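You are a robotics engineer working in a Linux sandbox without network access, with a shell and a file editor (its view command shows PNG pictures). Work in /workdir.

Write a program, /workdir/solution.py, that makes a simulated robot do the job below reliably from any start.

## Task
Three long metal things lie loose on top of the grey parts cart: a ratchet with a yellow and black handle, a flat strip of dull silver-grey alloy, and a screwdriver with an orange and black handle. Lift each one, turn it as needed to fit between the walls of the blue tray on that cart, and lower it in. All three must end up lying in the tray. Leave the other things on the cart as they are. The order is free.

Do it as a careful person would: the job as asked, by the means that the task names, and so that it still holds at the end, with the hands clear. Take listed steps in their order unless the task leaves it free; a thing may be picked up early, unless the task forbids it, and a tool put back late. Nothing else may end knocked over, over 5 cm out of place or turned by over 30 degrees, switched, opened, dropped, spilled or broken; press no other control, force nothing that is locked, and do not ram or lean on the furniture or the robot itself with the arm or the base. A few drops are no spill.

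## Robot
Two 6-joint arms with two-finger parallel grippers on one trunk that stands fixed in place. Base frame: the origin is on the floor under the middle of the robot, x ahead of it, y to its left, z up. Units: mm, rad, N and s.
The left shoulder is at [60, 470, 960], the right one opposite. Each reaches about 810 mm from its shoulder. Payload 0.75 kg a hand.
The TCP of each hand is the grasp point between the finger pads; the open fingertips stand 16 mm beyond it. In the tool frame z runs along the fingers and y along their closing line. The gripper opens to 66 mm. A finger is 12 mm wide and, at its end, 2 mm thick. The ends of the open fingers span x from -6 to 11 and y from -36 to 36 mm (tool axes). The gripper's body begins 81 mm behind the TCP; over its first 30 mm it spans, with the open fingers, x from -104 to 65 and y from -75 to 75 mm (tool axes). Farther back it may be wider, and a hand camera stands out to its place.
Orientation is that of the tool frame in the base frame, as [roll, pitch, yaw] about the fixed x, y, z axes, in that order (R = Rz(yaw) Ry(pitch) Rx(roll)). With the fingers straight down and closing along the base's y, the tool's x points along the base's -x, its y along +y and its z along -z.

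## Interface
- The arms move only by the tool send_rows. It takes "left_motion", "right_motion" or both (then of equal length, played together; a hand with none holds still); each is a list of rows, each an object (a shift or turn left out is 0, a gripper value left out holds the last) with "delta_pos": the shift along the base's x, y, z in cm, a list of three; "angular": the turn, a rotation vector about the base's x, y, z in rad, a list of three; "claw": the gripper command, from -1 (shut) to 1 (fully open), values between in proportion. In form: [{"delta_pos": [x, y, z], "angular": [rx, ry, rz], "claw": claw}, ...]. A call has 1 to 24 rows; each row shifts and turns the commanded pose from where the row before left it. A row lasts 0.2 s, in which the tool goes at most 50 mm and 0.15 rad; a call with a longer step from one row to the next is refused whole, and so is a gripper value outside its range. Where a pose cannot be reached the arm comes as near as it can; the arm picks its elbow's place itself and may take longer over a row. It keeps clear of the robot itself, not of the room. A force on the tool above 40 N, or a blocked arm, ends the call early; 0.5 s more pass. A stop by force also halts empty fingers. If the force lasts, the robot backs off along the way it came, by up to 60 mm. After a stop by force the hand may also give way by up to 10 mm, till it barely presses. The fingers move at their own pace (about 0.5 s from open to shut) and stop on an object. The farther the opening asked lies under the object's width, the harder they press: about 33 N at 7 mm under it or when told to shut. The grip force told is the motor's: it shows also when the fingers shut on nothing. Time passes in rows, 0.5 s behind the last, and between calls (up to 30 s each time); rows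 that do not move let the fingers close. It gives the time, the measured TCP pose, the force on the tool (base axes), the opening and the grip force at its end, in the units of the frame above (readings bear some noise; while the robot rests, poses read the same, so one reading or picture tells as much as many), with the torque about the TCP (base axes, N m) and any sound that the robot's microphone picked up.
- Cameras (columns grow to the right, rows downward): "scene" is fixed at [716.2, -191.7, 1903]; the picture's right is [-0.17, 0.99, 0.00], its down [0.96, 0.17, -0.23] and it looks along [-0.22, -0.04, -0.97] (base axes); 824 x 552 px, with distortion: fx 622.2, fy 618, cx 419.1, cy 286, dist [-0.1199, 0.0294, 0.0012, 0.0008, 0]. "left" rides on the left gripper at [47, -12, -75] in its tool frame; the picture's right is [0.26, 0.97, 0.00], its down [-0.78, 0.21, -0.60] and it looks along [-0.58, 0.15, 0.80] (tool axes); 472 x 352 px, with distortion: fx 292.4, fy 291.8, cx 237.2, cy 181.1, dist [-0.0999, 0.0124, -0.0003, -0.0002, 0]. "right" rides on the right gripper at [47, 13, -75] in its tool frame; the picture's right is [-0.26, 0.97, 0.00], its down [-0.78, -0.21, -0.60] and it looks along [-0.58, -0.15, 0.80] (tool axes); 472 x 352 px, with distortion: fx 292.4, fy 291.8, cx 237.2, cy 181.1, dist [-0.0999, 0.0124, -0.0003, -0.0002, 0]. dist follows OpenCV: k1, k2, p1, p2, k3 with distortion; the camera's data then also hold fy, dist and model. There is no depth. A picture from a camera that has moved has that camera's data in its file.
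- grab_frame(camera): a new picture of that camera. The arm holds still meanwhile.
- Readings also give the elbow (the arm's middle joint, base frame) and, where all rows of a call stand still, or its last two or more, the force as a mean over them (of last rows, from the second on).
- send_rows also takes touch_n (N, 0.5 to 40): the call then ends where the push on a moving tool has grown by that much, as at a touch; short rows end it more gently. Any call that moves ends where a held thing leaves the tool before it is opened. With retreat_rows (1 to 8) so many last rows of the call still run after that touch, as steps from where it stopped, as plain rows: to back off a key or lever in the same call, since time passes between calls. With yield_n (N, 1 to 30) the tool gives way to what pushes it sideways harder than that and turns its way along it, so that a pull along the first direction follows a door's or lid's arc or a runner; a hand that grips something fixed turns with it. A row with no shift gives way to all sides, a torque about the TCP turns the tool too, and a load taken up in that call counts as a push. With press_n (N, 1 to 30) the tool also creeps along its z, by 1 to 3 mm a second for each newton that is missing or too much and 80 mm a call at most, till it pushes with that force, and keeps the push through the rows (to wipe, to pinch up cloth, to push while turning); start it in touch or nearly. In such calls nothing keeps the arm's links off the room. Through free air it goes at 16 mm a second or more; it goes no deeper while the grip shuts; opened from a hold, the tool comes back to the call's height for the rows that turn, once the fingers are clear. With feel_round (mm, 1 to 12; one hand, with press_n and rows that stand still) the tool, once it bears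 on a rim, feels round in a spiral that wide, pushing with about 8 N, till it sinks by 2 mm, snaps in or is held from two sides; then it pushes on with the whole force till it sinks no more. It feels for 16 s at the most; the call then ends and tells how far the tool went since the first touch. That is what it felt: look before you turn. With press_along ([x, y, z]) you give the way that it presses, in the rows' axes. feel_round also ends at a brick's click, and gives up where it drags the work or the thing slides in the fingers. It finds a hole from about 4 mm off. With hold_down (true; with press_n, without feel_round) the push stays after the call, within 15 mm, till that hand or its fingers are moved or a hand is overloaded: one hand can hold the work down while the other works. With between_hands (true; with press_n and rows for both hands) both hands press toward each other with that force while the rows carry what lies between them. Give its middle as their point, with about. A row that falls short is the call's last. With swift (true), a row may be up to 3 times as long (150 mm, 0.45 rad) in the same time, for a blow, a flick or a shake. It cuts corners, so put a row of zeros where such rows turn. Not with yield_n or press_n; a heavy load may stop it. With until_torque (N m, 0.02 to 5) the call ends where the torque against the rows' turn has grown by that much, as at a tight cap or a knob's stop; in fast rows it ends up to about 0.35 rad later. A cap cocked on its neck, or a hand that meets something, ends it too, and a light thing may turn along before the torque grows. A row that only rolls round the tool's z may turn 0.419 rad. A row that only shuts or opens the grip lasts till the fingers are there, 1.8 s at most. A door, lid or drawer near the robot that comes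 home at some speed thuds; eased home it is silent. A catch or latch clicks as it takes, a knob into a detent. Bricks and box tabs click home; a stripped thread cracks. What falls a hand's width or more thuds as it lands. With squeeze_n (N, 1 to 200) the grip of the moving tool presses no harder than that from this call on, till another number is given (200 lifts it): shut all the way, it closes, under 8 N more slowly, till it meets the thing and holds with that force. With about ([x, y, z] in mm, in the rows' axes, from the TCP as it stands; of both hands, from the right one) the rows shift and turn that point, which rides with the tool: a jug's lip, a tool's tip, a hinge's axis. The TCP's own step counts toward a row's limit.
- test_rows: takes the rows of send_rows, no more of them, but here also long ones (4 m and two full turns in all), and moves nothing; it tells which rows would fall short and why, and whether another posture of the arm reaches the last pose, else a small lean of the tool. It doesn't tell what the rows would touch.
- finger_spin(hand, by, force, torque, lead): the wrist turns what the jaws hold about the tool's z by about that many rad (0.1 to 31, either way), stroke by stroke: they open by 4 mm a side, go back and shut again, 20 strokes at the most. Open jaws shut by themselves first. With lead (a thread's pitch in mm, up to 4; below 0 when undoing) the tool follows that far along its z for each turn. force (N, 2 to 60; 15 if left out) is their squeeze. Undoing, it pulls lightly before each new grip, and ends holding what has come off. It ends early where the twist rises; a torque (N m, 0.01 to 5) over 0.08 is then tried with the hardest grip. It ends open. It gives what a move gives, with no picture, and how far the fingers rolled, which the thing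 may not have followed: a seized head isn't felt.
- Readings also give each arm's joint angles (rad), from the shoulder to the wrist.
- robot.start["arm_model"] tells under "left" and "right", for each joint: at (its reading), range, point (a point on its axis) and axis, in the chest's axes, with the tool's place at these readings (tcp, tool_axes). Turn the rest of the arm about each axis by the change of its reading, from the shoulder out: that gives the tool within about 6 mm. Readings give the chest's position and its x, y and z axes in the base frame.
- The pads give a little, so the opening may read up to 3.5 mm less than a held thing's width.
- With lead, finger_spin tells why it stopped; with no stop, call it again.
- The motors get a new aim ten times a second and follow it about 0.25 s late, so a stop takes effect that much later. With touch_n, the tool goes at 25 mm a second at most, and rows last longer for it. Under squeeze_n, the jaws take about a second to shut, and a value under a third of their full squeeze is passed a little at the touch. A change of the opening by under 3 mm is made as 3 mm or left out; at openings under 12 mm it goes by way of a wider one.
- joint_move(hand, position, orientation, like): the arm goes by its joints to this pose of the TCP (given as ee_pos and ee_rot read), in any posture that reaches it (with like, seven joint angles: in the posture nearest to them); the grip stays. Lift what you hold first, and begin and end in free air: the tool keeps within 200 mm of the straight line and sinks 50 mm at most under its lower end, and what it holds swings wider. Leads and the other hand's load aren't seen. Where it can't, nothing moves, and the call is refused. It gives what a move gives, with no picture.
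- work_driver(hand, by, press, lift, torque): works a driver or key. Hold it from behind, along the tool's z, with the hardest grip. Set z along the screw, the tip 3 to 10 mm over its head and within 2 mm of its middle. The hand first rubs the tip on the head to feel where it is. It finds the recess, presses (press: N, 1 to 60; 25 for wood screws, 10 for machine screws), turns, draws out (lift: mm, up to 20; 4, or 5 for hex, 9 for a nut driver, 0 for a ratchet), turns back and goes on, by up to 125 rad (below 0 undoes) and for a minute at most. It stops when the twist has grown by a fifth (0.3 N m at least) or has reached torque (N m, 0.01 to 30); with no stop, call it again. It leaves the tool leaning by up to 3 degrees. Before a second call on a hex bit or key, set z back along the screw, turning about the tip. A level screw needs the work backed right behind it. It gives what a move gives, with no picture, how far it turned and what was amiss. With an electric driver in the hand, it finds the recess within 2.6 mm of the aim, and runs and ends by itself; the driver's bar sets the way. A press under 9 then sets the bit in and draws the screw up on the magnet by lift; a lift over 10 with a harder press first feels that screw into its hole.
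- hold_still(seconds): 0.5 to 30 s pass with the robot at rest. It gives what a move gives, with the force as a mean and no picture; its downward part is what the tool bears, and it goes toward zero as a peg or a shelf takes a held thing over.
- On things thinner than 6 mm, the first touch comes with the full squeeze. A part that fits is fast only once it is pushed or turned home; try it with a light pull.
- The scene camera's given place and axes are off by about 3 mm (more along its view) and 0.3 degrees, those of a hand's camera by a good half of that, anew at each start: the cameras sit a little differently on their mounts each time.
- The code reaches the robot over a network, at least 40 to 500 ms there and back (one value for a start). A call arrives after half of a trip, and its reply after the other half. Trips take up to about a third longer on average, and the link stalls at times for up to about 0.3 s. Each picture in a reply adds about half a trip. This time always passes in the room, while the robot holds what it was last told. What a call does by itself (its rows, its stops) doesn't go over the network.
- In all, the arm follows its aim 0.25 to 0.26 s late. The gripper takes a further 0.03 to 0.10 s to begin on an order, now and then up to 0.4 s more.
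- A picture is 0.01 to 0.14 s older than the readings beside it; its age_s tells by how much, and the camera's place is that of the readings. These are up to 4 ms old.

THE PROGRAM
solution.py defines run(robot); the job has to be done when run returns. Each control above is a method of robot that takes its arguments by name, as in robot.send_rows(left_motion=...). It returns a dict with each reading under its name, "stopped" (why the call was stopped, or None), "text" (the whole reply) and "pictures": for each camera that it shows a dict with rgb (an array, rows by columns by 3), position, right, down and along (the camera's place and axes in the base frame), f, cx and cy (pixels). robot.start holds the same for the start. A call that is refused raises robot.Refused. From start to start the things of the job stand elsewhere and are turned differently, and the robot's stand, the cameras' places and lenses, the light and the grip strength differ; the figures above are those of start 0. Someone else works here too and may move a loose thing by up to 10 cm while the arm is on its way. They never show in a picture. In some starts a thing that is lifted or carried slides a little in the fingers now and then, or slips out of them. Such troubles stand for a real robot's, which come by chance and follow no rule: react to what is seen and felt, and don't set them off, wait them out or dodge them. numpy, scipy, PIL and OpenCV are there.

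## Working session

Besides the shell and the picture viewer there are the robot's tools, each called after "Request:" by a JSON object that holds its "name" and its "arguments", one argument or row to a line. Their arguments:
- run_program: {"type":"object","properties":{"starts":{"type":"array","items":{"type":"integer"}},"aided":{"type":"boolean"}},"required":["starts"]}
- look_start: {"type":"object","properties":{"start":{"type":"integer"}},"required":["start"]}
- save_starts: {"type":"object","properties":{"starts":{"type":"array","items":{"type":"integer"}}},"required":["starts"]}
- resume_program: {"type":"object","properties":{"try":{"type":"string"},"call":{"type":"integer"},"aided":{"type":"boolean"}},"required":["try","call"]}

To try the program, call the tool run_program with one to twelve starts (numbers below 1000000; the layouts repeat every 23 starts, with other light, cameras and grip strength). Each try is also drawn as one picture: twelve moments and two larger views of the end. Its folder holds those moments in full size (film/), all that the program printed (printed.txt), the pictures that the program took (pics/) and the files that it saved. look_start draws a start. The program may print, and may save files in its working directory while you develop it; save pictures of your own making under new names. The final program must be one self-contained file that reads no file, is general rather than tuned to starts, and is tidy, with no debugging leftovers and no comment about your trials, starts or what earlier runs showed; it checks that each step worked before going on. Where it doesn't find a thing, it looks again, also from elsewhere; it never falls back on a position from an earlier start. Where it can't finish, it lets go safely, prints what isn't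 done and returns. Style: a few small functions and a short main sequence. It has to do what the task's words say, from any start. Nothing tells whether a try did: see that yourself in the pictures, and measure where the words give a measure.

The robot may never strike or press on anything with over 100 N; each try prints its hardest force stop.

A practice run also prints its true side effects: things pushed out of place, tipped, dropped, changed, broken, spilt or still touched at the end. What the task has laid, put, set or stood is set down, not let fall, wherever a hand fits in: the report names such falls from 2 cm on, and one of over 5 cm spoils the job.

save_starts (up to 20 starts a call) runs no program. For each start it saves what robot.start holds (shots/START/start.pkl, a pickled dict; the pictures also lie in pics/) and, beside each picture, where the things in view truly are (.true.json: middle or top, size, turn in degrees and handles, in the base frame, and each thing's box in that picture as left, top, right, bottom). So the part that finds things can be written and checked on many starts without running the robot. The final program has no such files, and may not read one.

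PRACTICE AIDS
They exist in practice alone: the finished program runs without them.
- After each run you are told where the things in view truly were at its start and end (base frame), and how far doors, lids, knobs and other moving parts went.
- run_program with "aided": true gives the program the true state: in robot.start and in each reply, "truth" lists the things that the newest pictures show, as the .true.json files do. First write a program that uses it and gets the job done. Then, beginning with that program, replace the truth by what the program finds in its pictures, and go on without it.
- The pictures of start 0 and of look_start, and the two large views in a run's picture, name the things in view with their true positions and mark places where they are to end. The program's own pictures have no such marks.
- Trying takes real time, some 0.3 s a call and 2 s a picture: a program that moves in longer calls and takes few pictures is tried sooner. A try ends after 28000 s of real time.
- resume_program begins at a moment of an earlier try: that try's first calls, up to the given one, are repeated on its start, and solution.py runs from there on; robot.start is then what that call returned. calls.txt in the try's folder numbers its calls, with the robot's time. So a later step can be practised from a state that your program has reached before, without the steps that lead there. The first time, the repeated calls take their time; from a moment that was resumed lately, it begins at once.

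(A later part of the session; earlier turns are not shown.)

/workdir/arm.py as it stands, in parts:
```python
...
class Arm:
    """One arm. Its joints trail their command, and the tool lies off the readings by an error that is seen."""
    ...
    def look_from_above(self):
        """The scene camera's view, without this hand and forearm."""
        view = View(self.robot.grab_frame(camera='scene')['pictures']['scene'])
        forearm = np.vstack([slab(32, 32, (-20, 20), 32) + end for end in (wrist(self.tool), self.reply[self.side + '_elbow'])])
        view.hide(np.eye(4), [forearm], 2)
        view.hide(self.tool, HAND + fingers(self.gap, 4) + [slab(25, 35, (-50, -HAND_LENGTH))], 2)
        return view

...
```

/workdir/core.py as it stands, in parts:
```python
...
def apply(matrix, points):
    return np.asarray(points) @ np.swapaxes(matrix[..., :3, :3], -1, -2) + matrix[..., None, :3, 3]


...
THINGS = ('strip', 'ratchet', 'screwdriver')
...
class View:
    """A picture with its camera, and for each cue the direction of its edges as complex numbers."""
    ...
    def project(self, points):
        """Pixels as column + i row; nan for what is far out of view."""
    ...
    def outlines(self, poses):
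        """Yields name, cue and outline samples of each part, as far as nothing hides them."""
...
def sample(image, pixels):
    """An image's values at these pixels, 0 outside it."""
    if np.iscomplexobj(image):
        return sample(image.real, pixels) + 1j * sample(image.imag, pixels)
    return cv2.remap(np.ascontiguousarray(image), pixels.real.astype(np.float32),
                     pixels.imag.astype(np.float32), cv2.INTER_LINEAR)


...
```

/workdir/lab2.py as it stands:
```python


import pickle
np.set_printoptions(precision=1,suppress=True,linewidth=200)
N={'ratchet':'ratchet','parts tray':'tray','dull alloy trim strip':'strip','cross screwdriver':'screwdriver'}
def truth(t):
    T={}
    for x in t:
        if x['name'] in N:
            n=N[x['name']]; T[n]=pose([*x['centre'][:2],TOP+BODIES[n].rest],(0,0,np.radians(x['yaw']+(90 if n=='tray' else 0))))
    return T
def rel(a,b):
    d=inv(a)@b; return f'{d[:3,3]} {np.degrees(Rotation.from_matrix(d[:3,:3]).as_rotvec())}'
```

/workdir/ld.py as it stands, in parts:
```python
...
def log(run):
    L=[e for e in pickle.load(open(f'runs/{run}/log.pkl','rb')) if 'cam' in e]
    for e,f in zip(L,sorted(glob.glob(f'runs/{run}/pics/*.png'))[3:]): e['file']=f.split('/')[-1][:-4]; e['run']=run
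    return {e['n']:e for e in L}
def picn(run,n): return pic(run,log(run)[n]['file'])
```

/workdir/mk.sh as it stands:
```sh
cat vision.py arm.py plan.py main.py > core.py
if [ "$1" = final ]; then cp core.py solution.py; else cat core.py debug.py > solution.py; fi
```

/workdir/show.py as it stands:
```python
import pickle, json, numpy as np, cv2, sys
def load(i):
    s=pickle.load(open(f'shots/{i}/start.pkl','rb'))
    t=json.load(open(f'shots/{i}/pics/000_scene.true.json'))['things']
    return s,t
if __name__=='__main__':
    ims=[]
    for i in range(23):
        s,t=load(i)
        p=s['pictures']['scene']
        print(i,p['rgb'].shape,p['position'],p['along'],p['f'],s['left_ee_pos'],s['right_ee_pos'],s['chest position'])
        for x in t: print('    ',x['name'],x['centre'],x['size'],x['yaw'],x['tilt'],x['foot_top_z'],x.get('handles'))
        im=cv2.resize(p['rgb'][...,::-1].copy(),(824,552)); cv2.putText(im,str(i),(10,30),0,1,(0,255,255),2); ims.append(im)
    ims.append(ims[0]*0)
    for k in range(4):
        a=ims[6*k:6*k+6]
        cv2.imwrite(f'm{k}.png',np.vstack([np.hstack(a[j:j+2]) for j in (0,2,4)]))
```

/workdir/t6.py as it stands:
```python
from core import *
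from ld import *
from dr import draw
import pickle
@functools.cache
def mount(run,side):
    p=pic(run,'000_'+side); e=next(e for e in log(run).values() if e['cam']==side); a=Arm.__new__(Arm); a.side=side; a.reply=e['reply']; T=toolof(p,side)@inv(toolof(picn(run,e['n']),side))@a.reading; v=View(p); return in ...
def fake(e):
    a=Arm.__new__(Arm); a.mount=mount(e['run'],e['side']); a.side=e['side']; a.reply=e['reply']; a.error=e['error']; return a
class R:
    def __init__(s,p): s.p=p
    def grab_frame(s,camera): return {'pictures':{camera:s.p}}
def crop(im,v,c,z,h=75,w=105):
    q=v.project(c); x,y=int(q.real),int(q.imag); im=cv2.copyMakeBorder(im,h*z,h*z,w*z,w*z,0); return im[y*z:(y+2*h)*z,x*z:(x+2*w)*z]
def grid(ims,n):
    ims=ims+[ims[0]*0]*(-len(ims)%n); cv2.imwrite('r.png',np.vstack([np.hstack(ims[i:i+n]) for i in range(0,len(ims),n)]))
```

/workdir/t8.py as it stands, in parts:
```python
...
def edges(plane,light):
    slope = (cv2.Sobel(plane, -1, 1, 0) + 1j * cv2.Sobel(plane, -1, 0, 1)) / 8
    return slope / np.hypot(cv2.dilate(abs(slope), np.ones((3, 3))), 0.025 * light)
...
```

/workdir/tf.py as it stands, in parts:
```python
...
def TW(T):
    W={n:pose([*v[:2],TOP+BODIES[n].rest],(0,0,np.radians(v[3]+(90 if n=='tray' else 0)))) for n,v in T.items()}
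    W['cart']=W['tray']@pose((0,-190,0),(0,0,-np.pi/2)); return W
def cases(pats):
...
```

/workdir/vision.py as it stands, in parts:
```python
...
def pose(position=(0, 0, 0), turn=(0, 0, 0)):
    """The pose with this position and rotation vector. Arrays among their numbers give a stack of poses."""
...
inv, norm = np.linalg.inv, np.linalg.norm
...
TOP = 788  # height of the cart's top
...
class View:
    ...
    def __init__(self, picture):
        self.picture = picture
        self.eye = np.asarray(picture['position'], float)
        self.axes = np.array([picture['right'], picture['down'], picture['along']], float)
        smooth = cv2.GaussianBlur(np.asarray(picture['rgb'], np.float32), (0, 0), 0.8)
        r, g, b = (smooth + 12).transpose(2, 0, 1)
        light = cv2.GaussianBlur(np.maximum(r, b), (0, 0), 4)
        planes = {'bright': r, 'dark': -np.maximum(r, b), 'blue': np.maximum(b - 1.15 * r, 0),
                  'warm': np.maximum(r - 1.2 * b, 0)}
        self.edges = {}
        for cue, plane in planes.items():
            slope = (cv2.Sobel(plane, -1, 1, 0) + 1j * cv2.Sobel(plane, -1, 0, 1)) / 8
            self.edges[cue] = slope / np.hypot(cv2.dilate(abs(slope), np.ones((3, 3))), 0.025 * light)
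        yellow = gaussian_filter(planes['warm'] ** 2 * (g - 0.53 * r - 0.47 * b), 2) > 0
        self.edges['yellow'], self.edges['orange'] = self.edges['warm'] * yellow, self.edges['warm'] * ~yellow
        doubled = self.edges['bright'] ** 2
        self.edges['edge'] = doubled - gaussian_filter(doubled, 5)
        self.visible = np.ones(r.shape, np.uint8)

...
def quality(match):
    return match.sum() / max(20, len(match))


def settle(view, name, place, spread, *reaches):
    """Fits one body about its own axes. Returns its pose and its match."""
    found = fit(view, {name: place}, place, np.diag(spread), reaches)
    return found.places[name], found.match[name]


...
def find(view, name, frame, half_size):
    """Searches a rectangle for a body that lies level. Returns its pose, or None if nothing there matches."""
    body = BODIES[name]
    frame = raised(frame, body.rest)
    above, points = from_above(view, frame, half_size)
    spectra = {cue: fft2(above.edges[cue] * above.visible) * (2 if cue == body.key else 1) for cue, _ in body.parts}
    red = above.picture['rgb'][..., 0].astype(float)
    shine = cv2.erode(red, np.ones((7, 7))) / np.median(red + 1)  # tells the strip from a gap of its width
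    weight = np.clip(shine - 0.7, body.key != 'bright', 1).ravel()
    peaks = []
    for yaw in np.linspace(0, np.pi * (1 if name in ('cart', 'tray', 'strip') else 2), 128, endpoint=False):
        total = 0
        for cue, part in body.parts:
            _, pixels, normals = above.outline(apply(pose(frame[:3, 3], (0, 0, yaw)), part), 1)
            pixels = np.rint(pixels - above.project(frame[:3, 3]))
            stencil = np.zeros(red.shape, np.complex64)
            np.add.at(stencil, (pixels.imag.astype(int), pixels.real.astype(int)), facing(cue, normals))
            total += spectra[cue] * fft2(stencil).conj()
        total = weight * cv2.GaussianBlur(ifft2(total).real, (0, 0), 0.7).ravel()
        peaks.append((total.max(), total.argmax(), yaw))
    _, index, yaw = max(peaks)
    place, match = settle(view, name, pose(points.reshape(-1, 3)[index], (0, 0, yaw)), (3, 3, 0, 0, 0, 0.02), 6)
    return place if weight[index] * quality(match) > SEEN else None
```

```bash
cd /workdir && cat tf.py && echo ---- && cat tf2.py && echo ---- && cat vw.py && echo ---- && cat ld.py && echo ---- && cat kf.py && ls runs | tr '\n' ' ' && ls shots | tr '\n' ' '
```

```text
"""find on survey frames with truth"""
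import sys,time
from t6 import *
from show import load
N={'ratchet':'ratchet','parts tray':'tray','dull alloy trim strip':'strip','cross screwdriver':'screwdriver'}
def TW(T):
    W={n:pose([*v[:2],TOP+BODIES[n].rest],(0,0,np.radians(v[3]+(90 if n=='tray' else 0)))) for n,v in T.items()}
    W['cart']=W['tray']@pose((0,-190,0),(0,0,-np.pi/2)); return W
def cases(pats):
    for pat in pats:
        if pat=='shots':
            for i in range(23):
                s,t=load(i); yield f'shot{i}',s['pictures']['scene'],{N[x['name']]:(*x['centre'],x['yaw'],x['tilt']) for x in t if x['name'] in N}
        else:
            for d in sorted(glob.glob(f'runs/{pat}*')):
                r=d[5:]; last=None; tr=open(d+'/trace.txt').read()
                for n,e in log(r).items():
                    if f'find #{n} strip' in tr and e['truth'] and e['truth']!=last: last=e['truth']; yield f'{r[:4]}{r[9:]}#{n}',picn(r,n),e['truth']
if __name__=='__main__':
  for tag,p,T0 in cases(sys.argv[1:]):
    T=TW(T0); v=View(p); F={'cart':find(v,'cart',pose((600,0,TOP)),(500,600),.025)}
    for n in ('tray',)+THINGS: F[n]=find(v,n,F['cart'][0],(320,240))
    row=f'{tag:11s}'
    C=T['tray']@inv(F['tray'][0] if F['tray'][0][:3,0]@T['tray'][:3,0]>0 else F['tray'][0]@pose(turn=(0,0,np.pi)))
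    for n,(q,m) in F.items():
        d=inv(T[n])@(q if n=='tray' else C@q); a=np.degrees(np.arctan2(d[1,0],d[0,0])); a=(a+90)%180-90 if n in('cart','tray','strip') else a
        row+=f' |{n[:3]} {m:.2f} {d[0,3]:3.0f} {d[1,3]:3.0f} {a:4.1f}'+(f' t{T0[n][4]}' if n in T0 and T0[n][4] else '')
    print(row,flush=True)
----
from tf import *
import core,warnings; warnings.simplefilter('ignore')
from multiprocessing import Pool
def job(c):
    tag,p,T0=c; T=TW(T0); v=View(p); F={'cart':find(v,'cart',pose((600,0,TOP)),(500,600))}
    for n in ('tray',)+THINGS: F[n]=find(v,n,F['cart'],(320,240))
    bad=[n for n in F if F[n] is None or (n in T and n!='cart' and norm((F[n]-T[n])[:2,3])>18)]
    if bad: print(tag,[(n,F[n] if F[n] is None else (F[n]-T[n])[:2,3]) for n in bad])
if __name__=='__main__': print(len(Pool(2).map(job,list(cases(sys.argv[1:])))))
----
"""vw.py RUN n n n: overlays of logged frames"""
import sys
from t6 import *
run=sys.argv[1]; L=log(run); ims=[]
A=[e for e in pickle.load(open(f'runs/{run}/log.pkl','rb')) if 'cam' in e]
for n in map(int,sys.argv[2:]):
    e=L[n]; a=fake(e); a.robot=R(picn(run,n)); p=Plan(Hold(*e['plan'][0]),*e['plan'][1:]) if e['plan'] else None
    nxt=[x for x in A if x['n']>n]
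    W=dict(e['world'])
    if e['cam']!='scene':
        a.error=e.get('after',e['error']); v=a.look(); W=dict(e.get('places',W))
        if 'held' in e: W[p.hold.name]=a.tool@e['held']
        im=draw(None,v,W,2); im=cv2.resize(im,(708,528),interpolation=cv2.INTER_AREA)
    else:
        v=View(picn(run,n)) if e['stage']=='survey' else a.look_from_above()
        if e['stage']=='survey' and nxt: W=nxt[0]['world']
        if e['stage']=='put': W[p.hold.name]=a.tool@inv(p.grasp)
        im=draw(None,v,W,3,sp=6); c,_=cv2.findContours(cv2.resize(1-v.visible,None,fx=3,fy=3),0,1); cv2.drawContours(im,c,-1,(0,0,255))
        im=crop(im,v,W['tray'][:3,3] if e['stage']!='pinch' else a.tool[:3,3],3,88,118)
    cv2.putText(im,str(n),(5,25),0,.8,(0,255,255),2); ims.append(im)
grid([cv2.resize(i,None,fx=.8,fy=.8,interpolation=cv2.INTER_AREA) for i in ims] if len(ims)>4 else ims,2 if len(ims)<5 else 3)
----
import json, cv2, numpy as np, glob
def pic(run,i):
    f=glob.glob(f'runs/{run}/pics/{i:03d}_*.png')[0] if isinstance(i,int) else f'runs/{run}/pics/{i}.png'
    p=json.load(open(f[:-3]+'json')); p['rgb']=cv2.imread(f)[...,::-1].copy(); return p
def up(p,z=2,g=.7): return cv2.resize((255*(p['rgb'][...,::-1]/255.)**g).astype(np.uint8),None,fx=z,fy=z,interpolation=cv2.INTER_CUBIC)
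CAM={'left':([47,-12,-75],[[.26,.97,0],[-.78,.21,-.6],[-.58,.15,.8]]),'right':([47,13,-75],[[-.26,.97,0],[-.78,-.21,-.6],[-.58,-.15,.8]])}
def toolof(p,side):
    c,A=CAM[side]; u,_,vt=np.linalg.svd(np.array(A).T); C=np.eye(4); C[:3,:3]=u@vt; C[:3,3]=c
    P=np.eye(4); P[:3,:3]=np.array([p['right'],p['down'],p['along']]).T; P[:3,3]=p['position']; return P@np.linalg.inv(C)
import pickle, functools
@functools.cache
def log(run):
    L=[e for e in pickle.load(open(f'runs/{run}/log.pkl','rb')) if 'cam' in e]
    for e,f in zip(L,sorted(glob.glob(f'runs/{run}/pics/*.png'))[3:]): e['file']=f.split('/')[-1][:-4]; e['run']=run
    return {e['n']:e for e in L}
def picn(run,n): return pic(run,log(run)[n]['file'])
----
"""replay the filter on logged pick sequences"""
from t6 import *
import sys,os,time,warnings
warnings.simplefilter('ignore')
np.set_printoptions(precision=1,suppress=True,linewidth=200)
def f6(o): return '['+' '.join(f'{x:5.1f}' for x in o[:3])+' |'+' '.join(f'{x:5.1f}' for x in np.degrees(o[3:6]))+']'
def pname(e): return e['plan'][1] if isinstance(e['plan'][0],float) else e['plan'][0][0]
def pgrasp(e): return e['plan'][4] if isinstance(e['plan'][0],float) else e['plan'][3]
def seqs(run,stages=('pick','pinch')):
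    out=[]
    for k,g in itertools.groupby([e for e in log(run).values() if e['stage'] in stages and e['cam']!='scene'],lambda e:id(e['plan'])): out.append(list(g))
    return out
def replay(es,drifts=(1,.2,.12),err=np.zeros(6)):
    sp=np.zeros((6,6)); out=[]; W=dict(es[0]['world']); n=pname(es[0])
    for k in THINGS:
        if k in W and in_tray(W,k) and W[k][2,3]<TOP+BODIES[k].rest+1: W[k]=raised(W[k],4)
    for e,d in zip(es,drifts):
        a=fake(e); a.robot=R(picn(e['run'],e['n'])); a.error=err; a.spread=sp
        P,m=a.locate(a.look(),W,d); err,sp=a.error,a.spread
        b=fake(es[-1]); b.error=err; g=(inv(b.tool)@P[n]@pgrasp(e))[:3,3]
        out.append((err,norm(sp,axis=1),g,quality(m[n]),np.concatenate(list(m.values())).mean()))
    return out
if __name__=='__main__':
  for run in sys.argv[1:]:
    for es in seqs(run):
        if len(es)<3: continue
        t=time.time(); o=replay(es)
        print(run[:3],run[9:].ljust(2),f"{es[0]['n']:3d}",es[0]['side'][0],pname(es[0])[:3],f6(o[-1][0]),'d0',f6(o[0][0]-o[2][0]),'goal',o[2][2],*[f'{x[3]:.2f}' for x in o],flush=True)
003_start4 004_start4 005_start10 005_start2 005_start20 006_start14 006_start3 007_start11 007_start2 007_start5 008_start0 008_start1 008_start6 008_start7 009_start11 009_start5 009_start8 010_start11 010_start12 010_start13 010_start15 010_start16 010_start17 010_start18 010_start19 010_start21 010_start22 010_start6 010_start9 012_start13 012_start19 013_start13 013_start19 014_start23 014_start24 014_start25 014_start26 014_start27 014_start28 014_start29 014_start30 014_start31 014_start33 014_start37 014_start43 015_start33 0 1 10 11 12 13 14 15 16 17 18 19 2 20 21 22 3 4 5 6 7 8 9 
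```

```bash
cd /workdir; cat tp.py mc.py desc.py
```

```text
exec(open('vision.py').read()+open('arm.py').read()+open('plan.py').read()+open('lab2.py').read())
from show import load
import time,sys
def W_(i):
    W=truth(load(i)[1]); W['cart']=W['tray']@pose((0,-190,0),(0,0,-np.pi/2)); return W
exec(open('desc.py').read())
def play(W):
    names=list(THINGS); out=[]
    for _ in range(6):
        if not names: break
        p=plan_next(W,names,[]); out.append((p,desc(W,p))); n=p.hold.name
        if p.berth is None: W[n]=p.place
        else:
            b=p.berth; W[n]=W['tray']@pose(b[:3,3],(0,0,np.arctan2(b[1,0],b[0,0]))); names.remove(n)
    return out
if __name__=='__main__':
  for i in map(int,sys.argv[1:]):
    t0=time.time(); o=play(W_(i)); print(i,f'{time.time()-t0:.1f}s')
    for p,d in o: print('   ',d,flush=True)
from tp import *
def edges(n):
    if n=='tray': return both_sides([(-130,0,20),(-130,90,20),(130,90,20),(130,0,20)])
    return both_sides([(x, high[1], 0) for low, high in BLOCKS[n] for x in (low[0], high[0])])
def case(k):
    rng=np.random.default_rng(k); i=k%23; W=W_(i); n=(THINGS+('tray',))[k//23%4]
    while True:
        a=rng.uniform(0,2*np.pi); d=rng.uniform(35,105); P=pose(W['cart'][:3,:3]@(d*np.cos(a),d*np.sin(a),0))@W[n]@pose(turn=(0,0,rng.normal()*.05))
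        if clearance(apply(P,edges(n)),without(W,n)).min()>3: break
    W[n]=P; return W,f'{k} L{i} {n} u{d*np.cos(a):.0f} v{d*np.sin(a):.0f}'
if __name__=='__main__':
  for k in map(int,sys.argv[1:]):
    W,t=case(k); o=play(W); m=max(p.cost for p,_ in o)
    print(t,' '.join(f'{p.hold.name[:3]}{"P" if p.berth is None else ""}:{p.cost:.0f}' for p,_ in o),flush=True)
    for p,d in o:
        if p.cost>55: print('      ',d,flush=True)
def desc(W,p):
    n=p.hold.name; pull=p.berth is None; e=(inv(W[n])@p.place) if pull else p.berth
    o=f'{n[:5]} {p.cost:5.1f} {p.side[0]}{int(p.flip>0)} s{p.grasp[0,3]:4.0f} p{np.degrees(np.arcsin(p.grasp[0,2])):4.0f} {"PULL" if pull else "at"} {e[0,3]:3.0f} {e[1,3]:3.0f}'
    for P in (W[n],p.place if pull else W['tray']@p.berth):
        T=P@p.grasp; st,_,tw=posture(p.side,T); y=np.cross([0,0,1],P[:3,0])
        o+=f' | st {st:3.0f} tw {np.degrees(tw):4.0f} r {np.degrees(np.arctan2(T[:3,2]@y,-T[2,2])):3.0f} c {clearance(apply(T,hand_edges(p.hold.opening)),without(W,n)).min():2.0f}'
    return o
```

```bash
cd /workdir && cat t6.py dr.py && cat > t9.py <<'E'
from t6 import *
ims=[]
for run,n in (('014_start28',124),('014_start23',None),('014_start26',None)):
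    L=log(run); n=n or [k for k,e in L.items() if e['cam']=='scene'][-1]
    p=picn(run,n); v=View(p); c=v.project(np.array([*L[n]['truth']['tray'][:2],820.])); x,y=int(c.real),int(c.imag)
    s=cv2.GaussianBlur(p['rgb'].astype(np.float32),(0,0),.8)+12; r,g,b=s.transpose(2,0,1)
    sl=np.s_[max(y-75,0):y+75,x-100:x+100]
    row=[(255*(p['rgb'][sl][...,::-1]/255.)**.7).astype(np.uint8)]
    for pl in (np.maximum(b-1.15*r,0)*2,np.clip(1-1.15*r/b,0,1)*400):
        row.append(cv2.cvtColor(pl[sl].clip(0,255).astype(np.uint8),cv2.COLOR_GRAY2BGR))
    ims.append(cv2.resize(np.hstack(row),None,fx=2,fy=2,interpolation=cv2.INTER_CUBIC))
cv2.imwrite('r.png',np.vstack(ims))
E
export OMP_NUM_THREADS=1; python t9.py
```

```text
from core import *
from ld import *
from dr import draw
import pickle
@functools.cache
def mount(run,side):
    p=pic(run,'000_'+side); e=next(e for e in log(run).values() if e['cam']==side); a=Arm.__new__(Arm); a.side=side; a.reply=e['reply']; T=toolof(p,side)@inv(toolof(picn(run,e['n']),side))@a.reading; v=View(p); return inv(settle(v,'fingertips',T,(2,2,2,0,0,0),25)[0])@T
def fake(e):
    a=Arm.__new__(Arm); a.mount=mount(e['run'],e['side']); a.side=e['side']; a.reply=e['reply']; a.error=e['error']; return a
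class R:
    def __init__(s,p): s.p=p
    def grab_frame(s,camera): return {'pictures':{camera:s.p}}
def crop(im,v,c,z,h=75,w=105):
    q=v.project(c); x,y=int(q.real),int(q.imag); im=cv2.copyMakeBorder(im,h*z,h*z,w*z,w*z,0); return im[y*z:(y+2*h)*z,x*z:(x+2*w)*z]
def grid(ims,n):
    ims=ims+[ims[0]*0]*(-len(ims)%n); cv2.imwrite('r.png',np.vstack([np.hstack(ims[i:i+n]) for i in range(0,len(ims),n)]))
import numpy as np, cv2
def draw(S,v,poses,zoom=1,img=None,col=(0,255,0),crop=None,sp=4):
    im=img if img is not None else (255*(v.picture['rgb'][...,::-1]/255.)**.75).astype(np.uint8)
    if img is None or im.shape[0]==v.visible.shape[0]: im=cv2.resize(im,None,fx=zoom,fy=zoom,interpolation=cv2.INTER_CUBIC)
    for _,_,_,px,_ in v.outlines(poses):
        for q in px[::max(1,sp//3)]: cv2.circle(im,(int(((q.real+.5)*zoom-.5)*8),int(((q.imag+.5)*zoom-.5)*8)),7,col,-1,cv2.LINE_AA,3)
    return im
```

View /workdir/r.png

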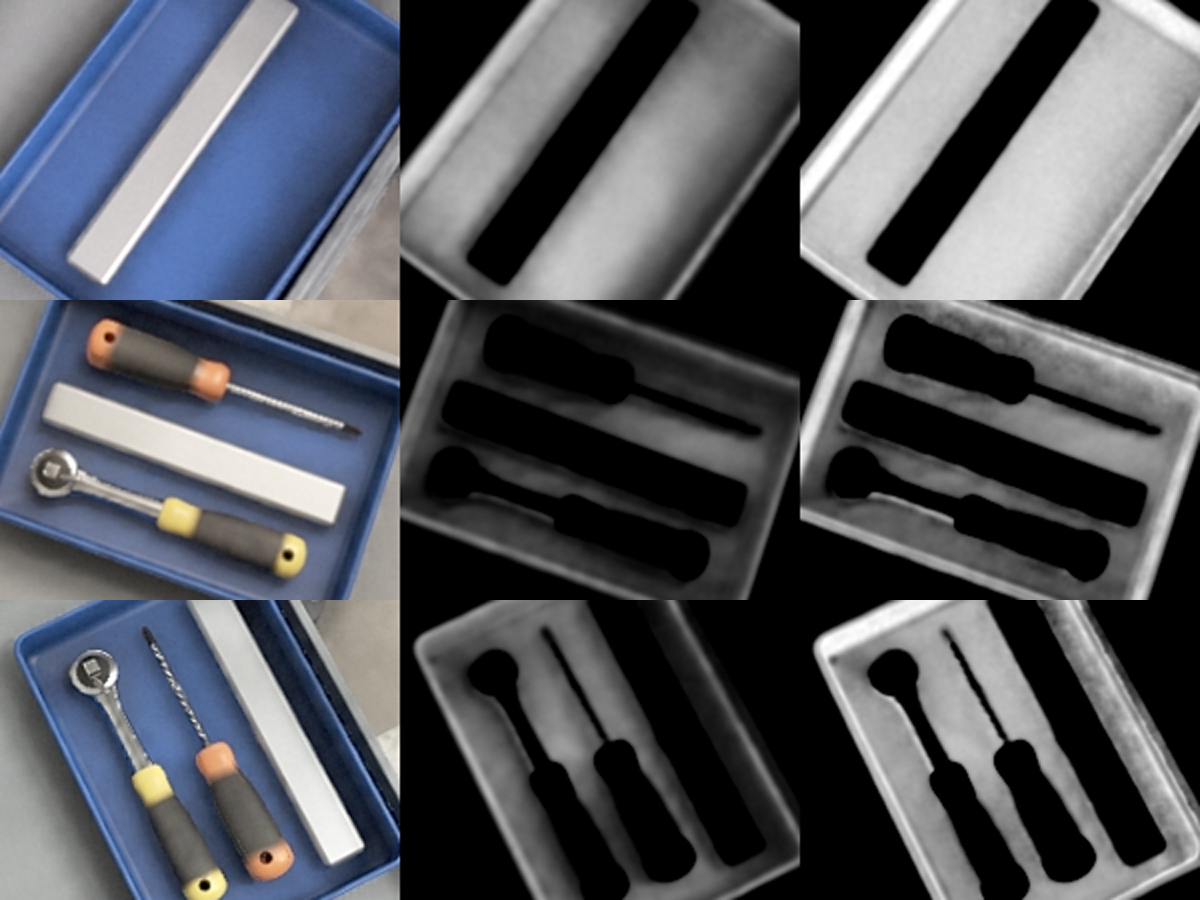

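```bash
cd /workdir && cat > tt.py <<'E'
"""tray find on all logged scene frames, relative to the run's median offset"""
import sys,warnings; warnings.simplefilter('ignore')
from t6 import *
from multiprocessing import Pool
def job(r):
    out=[]
    for n,e in log(r).items():
        if e['cam']!='scene' or 'tray' not in e['truth'] or 'cart' not in e['world'] or not e['side']: continue
        if len(sys.argv)>2 and sys.argv[2]=='few' and n%3: continue
        a=Arm.__new__(Arm); a.side=e['side']; a.reply=e['reply']; a.error=e['error']; a.robot=R(picn(r,n)); v=a.look_from_above()
        t=e['truth']['tray']; T=pose([*t[:2],TOP],(0,0,np.radians(t[3]+90)))
        p=find(v,'tray',e['world']['cart'],(400,320))
        if p is None: out.append((n,np.nan,np.nan,np.nan,0)); continue
        d=inv(T)@p; q=quality(settle(v,'tray',p,(1,1,0,0,0,.005),4)[1])
        out.append((n,d[0,3],d[1,3],(np.degrees(np.arctan2(d[1,0],d[0,0]))+90)%180-90,q))
    o=np.array(out); m=np.nanmedian(o,0); dev=o-m
    print(r,len(o),'med',m[1:].round(2),'sd',np.nanstd(dev[:,1:4],0).round(2),'minq %.2f'%o[:,4].min(),[(int(a[0]),*b[1:4].round(0)) for a,b in zip(o,dev) if not abs(b[1:3]).max()<2.5][:4],flush=True)
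if __name__=='__main__': Pool(2).map(job,[d[5:] for d in sorted(glob.glob(f'runs/{sys.argv[1]}*'))],1)
E
export OMP_NUM_THREADS=1; cp -r . /tmp/bak0 2>/dev/null --exclude=runs; mkdir -p v014 && cp vision.py arm.py plan.py main.py debug.py v014/; time python tt.py 014 2>&1 | sed 's/np.float64//g'
```

```text
014_start23 18 med [-5.7   3.3  -0.5   0.86] sd [0.2  1.01 0.45] minq 0.84 [(94, (-0.0), (3.0), (-0.0))]
014_start24 19 med [0.73 5.4  0.19 0.8 ] sd [0.47 2.22 0.42] minq 0.33 [(109, (1.0), (10.0), (-0.0))]
014_start25 18 med [-2.06  0.94 -0.1   0.65] sd [0.44 2.36 0.25] minq 0.42 [(100, (1.0), (6.0), (-1.0)), (104, (1.0), (6.0), (-1.0)), (107, (1.0), (6.0), (-1.0))]
014_start26 22 med [-0.65 11.76  0.32  0.52] sd [0.2  2.83 0.35] minq 0.48 [(19, (0.0), (-6.0), (0.0)), (24, (-0.0), (-6.0), (0.0)), (39, (0.0), (-6.0), (0.0)), (44, (-0.0), (-6.0), (0.0))]
014_start27 18 med [-2.22  0.12  0.41  0.84] sd [0.28 2.61 0.22] minq 0.37 [(101, (1.0), (11.0), (-1.0))]
014_start28 25 med [-6.12 16.69  0.23  0.45] sd [0.42 7.56 0.44] minq 0.35 [(19, (-0.0), (-14.0), (-1.0)), (25, (-0.0), (-15.0), (-0.0)), (41, (-0.0), (-14.0), (-0.0)), (55, (-1.0), (-16.0), (0.0))]
014_start29 21 med [-1.03  9.62 -0.1   0.79] sd [0.54 0.68 0.1 ] minq 0.75 []
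014_start30 18 med [ 1.41 -4.17 -0.18  0.88] sd [0.44 0.21 0.3 ] minq 0.85 []
014_start31 19 med [ 3.2   6.21 -0.73  0.86] sd [0.14 2.97 0.05] minq 0.46 [(68, (0.0), (13.0), (0.0))]
014_start33 27 med [-4.34 -0.02  0.53  0.72] sd [0.35 0.6  0.35] minq 0.65 []
014_start37 21 med [-2.05  9.5   0.02  0.59] sd [0.08 1.7  0.09] minq 0.51 [(160, (0.0), (-8.0), (0.0))]
014_start43 18 med [-6.21  4.21  0.27  0.85] sd [0.22 0.3  0.07] minq 0.81 []
real	0m48.712s
user	1m29.774s
sys	0m0.618s
```

```bash
cd /workdir && export OMP_NUM_THREADS=1 && python - <<'E'
s=open('vision.py').read()
old="""        light = cv2.GaussianBlur(np.maximum(r, b), (0, 0), 4)
        planes = {'bright': r, 'dark': -np.maximum(r, b), 'blue': np.maximum(b - 1.15 * r, 0),
                  'warm': np.maximum(r - 1.2 * b, 0)}
        self.edges = {}
        for cue, plane in planes.items():
            slope = (cv2.Sobel(plane, -1, 1, 0) + 1j * cv2.Sobel(plane, -1, 0, 1)) / 8
            self.edges[cue] = slope / np.hypot(cv2.dilate(abs(slope), np.ones((3, 3))), 0.025 * light)
"""
new="""        faint = 0.025 * cv2.GaussianBlur(np.maximum(r, b), (0, 0), 4)
        planes = {'bright': r, 'dark': -np.maximum(r, b), 'blue': np.clip(1 - 1.15 * r / b, 0, 0.3),
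                  'warm': np.maximum(r - 1.2 * b, 0)}
        self.edges = {}
        for cue, plane in planes.items():
            slope = (cv2.Sobel(plane, -1, 1, 0) + 1j * cv2.Sobel(plane, -1, 0, 1)) / 8
            self.edges[cue] = slope / np.hypot(cv2.dilate(abs(slope), None), 0.03 if cue == 'blue' else faint)
"""
assert old in s
open('vision.py','w').write(s.replace(old,new))
E
sh mk.sh; time python tt.py 014 2>&1 | sed 's/np.float64//g'
```

```text
014_start23 18 med [-5.72  6.22  0.05  0.57] sd [0.12 3.02 0.29] minq 0.52 [(23, (0.0), (-5.0), (0.0)), (26, (0.0), (-6.0), (-0.0)), (30, (0.0), (-6.0), (-0.0)), (58, (0.0), (-5.0), (0.0))]
014_start24 19 med [ 0.59  6.47 -0.15  0.45] sd [1.12 0.29 0.24] minq 0.00 [(24, (nan), (nan), (nan))]
014_start25 18 med [-1.95  5.76  0.02  0.38] sd [0.75 2.42 0.3 ] minq 0.00 [(63, (-0.0), (-10.0), (-0.0)), (66, (nan), (nan), (nan)), (70, (nan), (nan), (nan))]
014_start26 22 med [-0.62 11.16  0.18  0.46] sd [0.42 0.44 0.39] minq 0.35 []
014_start27 18 med [-2.35  2.17 -0.29  0.47] sd [0.64 2.16 0.44] minq 0.00 [(18, (-1.0), (3.0), (1.0)), (21, (-1.0), (3.0), (1.0)), (25, (-1.0), (-5.0), (0.0)), (28, (-1.0), (-5.0), (0.0))]
014_start28 25 med [-5.97  1.71  0.48  0.38] sd [0.8  0.71 0.3 ] minq 0.33 [(82, (-3.0), (-0.0), (1.0))]
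014_start29 21 med [-1.39  9.62 -0.09  0.61] sd [0.39 1.08 0.07] minq 0.44 []
014_start30 18 med [ 1.2  -0.67 -0.49  0.58] sd [0.39 2.77 0.51] minq 0.41 [(21, (1.0), (-3.0), (-0.0)), (25, (1.0), (-4.0), (-0.0)), (30, (1.0), (-5.0), (0.0)), (33, (1.0), (-6.0), (-0.0))]
014_start31 19 med [ 3.14 18.98 -0.6   0.47] sd [0.17 6.53 0.06] minq 0.40 [(20, (-0.0), (-13.0), (-0.0)), (22, (-0.0), (-13.0), (-0.0)), (57, (0.0), (-13.0), (0.0)), (61, (-0.0), (-13.0), (-0.0))]
014_start33 27 med [-5.23  3.89  0.3   0.38] sd [0.63 3.62 0.38] minq 0.32 [(94, (1.0), (-8.0), (-0.0)), (146, (0.0), (3.0), (1.0)), (153, (1.0), (-8.0), (-0.0)), (156, (1.0), (-7.0), (-0.0))]
014_start37 21 med [-2.19  8.96 -0.12  0.44] sd [0.4  2.58 0.29] minq 0.35 [(149, (-0.0), (-11.0), (-0.0)), (160, (0.0), (-5.0), (-1.0))]
014_start43 18 med [-6.34  6.89  0.28  0.53] sd [0.37 0.75 0.37] minq 0.41 [(63, (-0.0), (3.0), (1.0))]
real	0m45.123s
user	1m24.630s
sys	0m0.335s
```

```bash
cd /workdir && export OMP_NUM_THREADS=1 && cat > t10.py <<'E'
from t6 import *
ims=[]
for run,n in (('014_start31',68),('014_start26',19),('014_start24',109),('014_start23',94)):
    L=log(run); e=L[n]; p=picn(run,n); v=View(p)
    P=find(v,'tray',e['world']['cart'],(400,320))
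    s=cv2.GaussianBlur(p['rgb'].astype(np.float32),(0,0),.8)+12; r,g,b=s.transpose(2,0,1)
    X,Y=np.meshgrid(np.arange(-150,150,.5),np.arange(110,-110,-.5)); pts=apply(P,np.stack([X,Y,0*X+44],-1).reshape(-1,3)).reshape(*X.shape,3)
    px=v.project(pts); im=sample(p['rgb'],px); im=(255*(im[...,::-1]/255.)**.7).astype(np.uint8).copy()
    for _,_,sp,_,_ in v.outlines({'tray':P}):
        q=v.eye+(sp-v.eye)*((TOP+44-v.eye[2])/(sp[:,2:]-v.eye[2])); q=apply(inv(P),q)
        for x,y,_ in q: cv2.circle(im,(int((x+150)*2),int((110-y)*2)),1,(0,255,0),-1)
    ims.append(im)
grid(ims,2)
E
python t10.py
```

```text
(no output)
```

View /workdir/r.png

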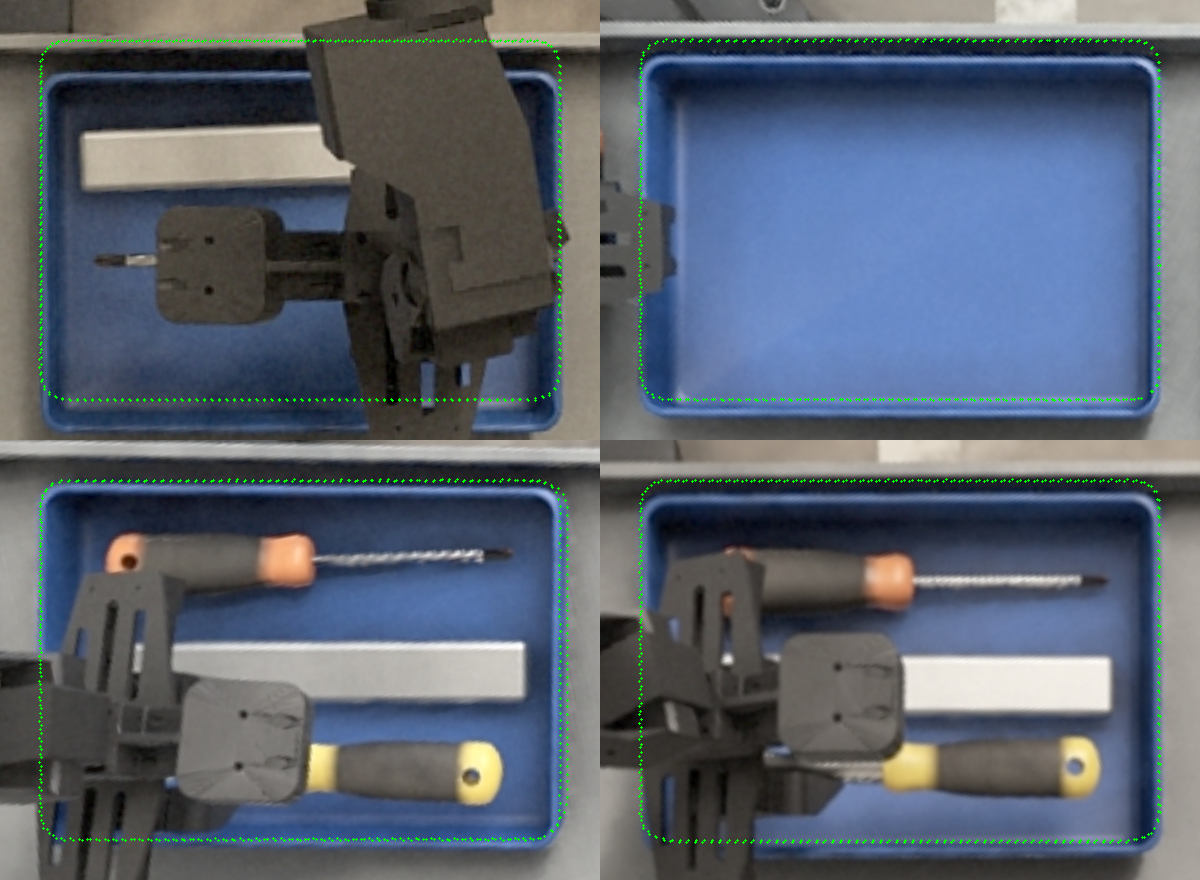

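```bash
cd /workdir && export OMP_NUM_THREADS=1 && cp v014/vision.py . && python - <<'E'
s=open('vision.py').read()
old="""            self.edges[cue] = slope / np.hypot(cv2.dilate(abs(slope), np.ones((3, 3))), 0.025 * light)
"""
new="""            faint = 0.025 * light + 0.12 * (cue == 'blue') * cv2.dilate(plane, np.ones((21, 21)))
            self.edges[cue] = slope / np.hypot(cv2.dilate(abs(slope), np.ones((3, 3))), faint)
"""
assert old in s
open('vision.py','w').write(s.replace(old,new))
E
sh mk.sh; time python tt.py 014 2>&1 | sed 's/np.float64//g'
```

```text
014_start23 18 med [-5.7   3.09 -0.6   0.76] sd [0.19 0.9  0.45] minq 0.72 []
014_start24 19 med [0.73 5.4  0.19 0.71] sd [0.51 0.62 0.4 ] minq 0.65 []
014_start25 18 med [-2.03  0.85 -0.14  0.57] sd [0.45 0.83 0.17] minq 0.51 []
014_start26 22 med [-0.68  5.61  0.34  0.76] sd [0.18 2.63 0.14] minq 0.38 [(109, (0.0), (7.0), (-0.0)), (112, (0.0), (6.0), (-0.0)), (115, (0.0), (7.0), (-0.0)), (143, (0.0), (6.0), (-0.0))]
014_start27 18 med [-2.22  0.14  0.41  0.74] sd [0.28 1.02 0.2 ] minq 0.68 []
014_start28 25 med [-6.12  2.32  0.55  0.71] sd [0.48 2.47 0.44] minq 0.00 [(86, (nan), (nan), (nan)), (89, (nan), (nan), (nan)), (155, (0.0), (6.0), (-0.0)), (164, (nan), (nan), (nan))]
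014_start29 21 med [-1.03  9.69 -0.1   0.69] sd [0.54 0.72 0.1 ] minq 0.65 []
014_start30 18 med [ 1.41 -4.21 -0.18  0.78] sd [0.44 0.2  0.3 ] minq 0.76 []
014_start31 19 med [ 3.22  6.15 -0.72  0.78] sd [0.13 0.12 0.06] minq 0.74 []
014_start33 27 med [-4.34 -0.11  0.54  0.6 ] sd [0.35 0.57 0.34] minq 0.53 []
014_start37 21 med [-2.03  1.83 -0.34  0.81] sd [0.11 3.52 0.2 ] minq 0.39 [(123, (0.0), (7.0), (0.0)), (139, (-0.0), (8.0), (0.0)), (143, (0.0), (8.0), (0.0)), (146, (0.0), (7.0), (0.0))]
014_start43 18 med [-6.22  4.11  0.26  0.76] sd [0.22 0.27 0.02] minq 0.73 []
real	0m39.190s
user	1m12.932s
sys	0m0.399s
```

```bash
cd /workdir && export OMP_NUM_THREADS=1 && python - <<'E'
s=open('vision.py').read()
old="(3, 3, 0, 0, 0, 0.02), 6)"
new="(6, 6, 0, 0, 0, 0.02), 12, 5)"
assert old in s
open('vision.py','w').write(s.replace(old,new).replace('0.12 * (cue','0.1 * (cue'))
E
sh mk.sh; time python tt.py 014 2>&1 | sed 's/np.float64//g'
```

```text
014_start23 18 med [-5.62  1.82 -0.15  0.8 ] sd [0.14 0.18 0.18] minq 0.78 []
014_start24 19 med [ 0.92  3.68 -0.4   0.74] sd [0.43 0.27 0.17] minq 0.68 []
014_start25 18 med [-2.12 -1.84 -0.16  0.61] sd [0.41 0.37 0.16] minq 0.58 []
014_start26 22 med [-0.62  3.23  0.01  0.81] sd [0.18 0.33 0.13] minq 0.79 []
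014_start27 18 med [-2.22 -1.29  0.3   0.77] sd [0.3  0.47 0.15] minq 0.72 []
014_start28 25 med [-6.02 -1.16  0.16  0.75] sd [0.47 0.26 0.24] minq 0.68 []
014_start29 21 med [-1.13  6.2  -0.2   0.73] sd [0.53 0.25 0.04] minq 0.69 []
014_start30 18 med [ 1.38 -4.43 -0.17  0.8 ] sd [0.42 0.21 0.31] minq 0.78 []
014_start31 19 med [ 3.16  4.01 -0.45  0.81] sd [0.11 0.09 0.06] minq 0.77 []
014_start33 27 med [-4.37 -0.39  0.56  0.63] sd [0.36 0.5  0.35] minq 0.56 []
014_start37 21 med [-2.09 -0.68 -0.13  0.85] sd [0.08 0.39 0.13] minq 0.84 []
014_start43 18 med [-6.19  2.46  0.21  0.78] sd [0.26 0.43 0.14] minq 0.77 []
real	0m48.375s
user	1m31.805s
sys	0m0.408s
```

```bash
cd /workdir && export OMP_NUM_THREADS=1 && python tt.py 010 2>&1 | sed 's/np.float64//g' | cut -c1-200; cat > tf2.py <<'E'
from tf import *
import core,warnings; warnings.simplefilter('ignore')
from multiprocessing import Pool
def job(c):
    tag,p,T0=c; T=TW(T0); v=View(p); F={'cart':find(v,'cart',pose((600,0,TOP)),(500,600))}
    for n in ('tray',)+THINGS: F[n]=find(v,n,F['cart'],(320,240))
    C=T['tray']@inv(F['tray'] if F['tray'][:3,0]@T['tray'][:3,0]>0 else F['tray']@pose(turn=(0,0,np.pi))); out=[]
    for n,q in F.items():
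        if q is None or n not in T: out.append([np.nan]*4); print(tag,n,'none'); continue
        d=inv(T[n])@C@q; a=np.degrees(np.arctan2(d[1,0],d[0,0])); a=(a+90)%180-90 if n in('cart','tray','strip') else a
        out.append([d[0,3],d[1,3],a,quality(settle(v,n,q,(1,1,0,0,0,.005),4)[1])])
        if n!='cart' and (abs(np.array(out[-1][:3]))>(4,3.5,2)).any(): print(tag,n,np.round(out[-1],1),T0[n][4:])
    return out
if __name__=='__main__':
    o=np.array(Pool(2).map(job,list(cases(sys.argv[1:])))); np.set_printoptions(precision=2,suppress=True,linewidth=200)
    print(len(o)); print(np.c_[np.nanmedian(o,0),np.nanstd(o,0)[:,:3],np.nanmin(o,0)[:,3]])
E
python tf2.py shots 014 012 010
```

```text
010_start12 18 med [-6.28 -1.09  0.4   0.73] sd [0.53 0.46 0.5 ] minq 0.70 []
010_start11 22 med [ 0.34 -1.78 -0.46  0.71] sd [0.32 0.59 0.32] minq 0.64 []
010_start13 7 med [-3.84 -1.9  -0.16  0.7 ] sd [0.04 0.39 0.07] minq 0.70 []
010_start15 20 med [ 3.92 -0.73  0.27  0.69] sd [0.2  0.26 0.23] minq 0.64 []
010_start16 18 med [-0.01  0.48  0.41  0.75] sd [0.25 0.34 0.12] minq 0.73 []
010_start17 18 med [ 3.45  3.13 -0.7   0.62] sd [0.54 0.53 0.21] minq 0.56 []
010_start18 18 med [-4.83  0.65  0.12  0.76] sd [0.5  0.06 0.04] minq 0.72 []
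010_start19 16 med [ 0.67  3.34 -0.21  0.8 ] sd [0.25 0.59 0.33] minq 0.65 []
010_start21 18 med [-1.81  2.02 -0.04  0.8 ] sd [0.35 0.34 0.09] minq 0.77 []
010_start22 18 med [ 0.56 -0.03 -0.16  0.83] sd [0.11 0.18 0.07] minq 0.81 []
010_start6 19 med [-2.48 -4.61 -0.11  0.73] sd [0.38 0.27 0.1 ] minq 0.68 []
010_start9 18 med [ 2.92  0.02 -0.28  0.5 ] sd [0.52 0.25 0.29] minq 0.41 []
014_27#110 screwdriver [-1.7  0.2 -2.1  0.7] (0, 792.0, 823.0)
014_28#46 ratchet [-1.7 -2.7 -2.7  0.6] (126, 776.0, 825.0)
014_28#98 ratchet [-1.1 -2.6 -2.6  0.6] (126, 776.0, 825.0)
014_28#164 ratchet [-1.7 -3.2 -2.5  0.6] (126, 776.0, 825.0)
014_28#211 ratchet [-2.3 -3.5 -3.2  0.6] (126, 776.0, 825.0)
014_29#108 strip [-28.6  -2.3   0.1   0.7] (0, 788.0, 802.0)
012_13#21 ratchet [-4.1  3.3  1.   0.8] (0, 788.0, 821.0)
012_13#72 ratchet [-4.2  3.5  1.1  0.8] (0, 788.0, 821.0)
012_13#72 screwdriver [-2.9 -3.8 -2.8  0.6] (43, 782.0, 833.0)
012_13#98 screwdriver [-2.4 -2.8 -2.8  0.6] (43, 782.0, 833.0)
012_13#118 screwdriver [-2.4 -2.8 -2.8  0.6] (43, 782.0, 833.0)
012_13#155 screwdriver [-2.8 -2.7 -3.   0.7] (43, 782.0, 833.0)
012_13#170 screwdriver [-2.8 -2.6 -3.1  0.7] (43, 782.0, 833.0)
010_17#3 ratchet [-2.8  3.6  0.2  0.8] (0, 788.0, 821.0)
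010_18#73 ratchet [-4.2 -0.6 -0.3  0.6] (0, 792.0, 825.0)
010_18#107 ratchet [-4.5 -0.5 -0.4  0.6] (0, 792.0, 825.0)
014_33#30 strip [4.6 9.5 4.5 0.9] (14, 792.0, 859.0)
014_33#40 strip [4.6 9.4 4.5 0.9] (14, 792.0, 859.0)
014_33#40 screwdriver [-0.6 -2.6 -2.3  0.7] (0, 788.0, 819.0)
014_33#70 strip [4.6 9.5 4.5 0.9] (14, 792.0, 859.0)
014_33#70 screwdriver [-0.6  2.   3.4  0.6] (22, 783.0, 824.0)
014_33#109 strip [-33.4   6.9   4.7   0.6] (15, 792.0, 859.0)
014_33#109 ratchet [-11.   -5.5   2.3   0.6] (14, 791.0, 872.0)
014_33#109 screwdriver [-1.3  2.   3.4  0.6] (22, 783.0, 824.0)
014_33#131 strip [-33.4   6.9   4.7   0.6] (15, 792.0, 859.0)
014_33#131 ratchet [-10.7  -5.5   2.3   0.6] (14, 791.0, 872.0)
014_33#131 screwdriver [-1.7  1.7  2.7  0.6] (22, 783.0, 824.0)
014_33#166 strip [-40.8   6.8   3.8   0.6] (14, 792.0, 860.0)
014_33#166 ratchet [-10.3  -6.2   1.1   0.6] (15, 791.0, 874.0)
014_33#184 strip [-38.3   7.2   4.6   0.6] (14, 792.0, 860.0)
014_33#184 ratchet [-11.   -5.6   2.    0.5] (15, 791.0, 874.0)
014_33#219 strip [-38.7   8.4   5.3   0.6] (15, 792.0, 860.0)
014_33#219 ratchet [-10.8  -5.2   2.7   0.5] (14, 791.0, 872.0)
010_11#35 ratchet [-4.3  2.3  0.4  0.7] (0, 788.0, 821.0)
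010_11#45 ratchet [-4.2  2.3  0.4  0.7] (0, 788.0, 821.0)
010_11#65 ratchet [-4.4  2.3  0.4  0.7] (0, 788.0, 821.0)
010_11#65 screwdriver [ 1.  -2.5 -3.7  0.8] (43, 778.0, 829.0)
010_11#83 screwdriver [-0.6 -3.9 -3.8  0.8] (43, 778.0, 829.0)
010_11#121 ratchet [-4.3  2.5  0.6  0.7] (0, 788.0, 821.0)
010_11#121 screwdriver [ 0.8 -5.6 -3.2  0.6] (79, 780.0, 830.0)
010_11#151 ratchet [-4.   2.  -1.   0.6] (0, 792.0, 825.0)
010_11#151 screwdriver [ 2.4 -5.1 -3.2  0.6] (79, 780.0, 830.0)
010_12#72 screwdriver [-3.  -0.5  2.   0.7] (22, 787.0, 828.0)
010_12#104 screwdriver [-3.  -0.4  2.1  0.7] (22, 787.0, 828.0)
010_9#37 ratchet [-5.2  0.5 -1.2  0.4] (0, 792.0, 825.0)
010_9#73 ratchet [-3.6  4.3  3.6  0.4] (0, 792.0, 825.0)
010_9#110 ratchet [-4.4  0.9 -1.4  0.4] (0, 792.0, 825.0)
010_9#110 screwdriver [ 2.1 -0.5 -2.3  0.7] (0, 792.0, 823.0)
155
[[ 0.77 -0.12  0.02  0.8   6.61  4.79  0.35  0.46]
 [ 0.    0.    0.    0.75  0.    0.    0.    0.56]
 [-0.08 -0.09 -0.09  0.89  7.02  1.99  1.08  0.58]
 [-2.09  1.18 -0.34  0.72  1.81  1.73  0.87  0.35]
 [-1.28 -0.54 -0.38  0.76  1.17  1.25  1.17  0.34]]
```

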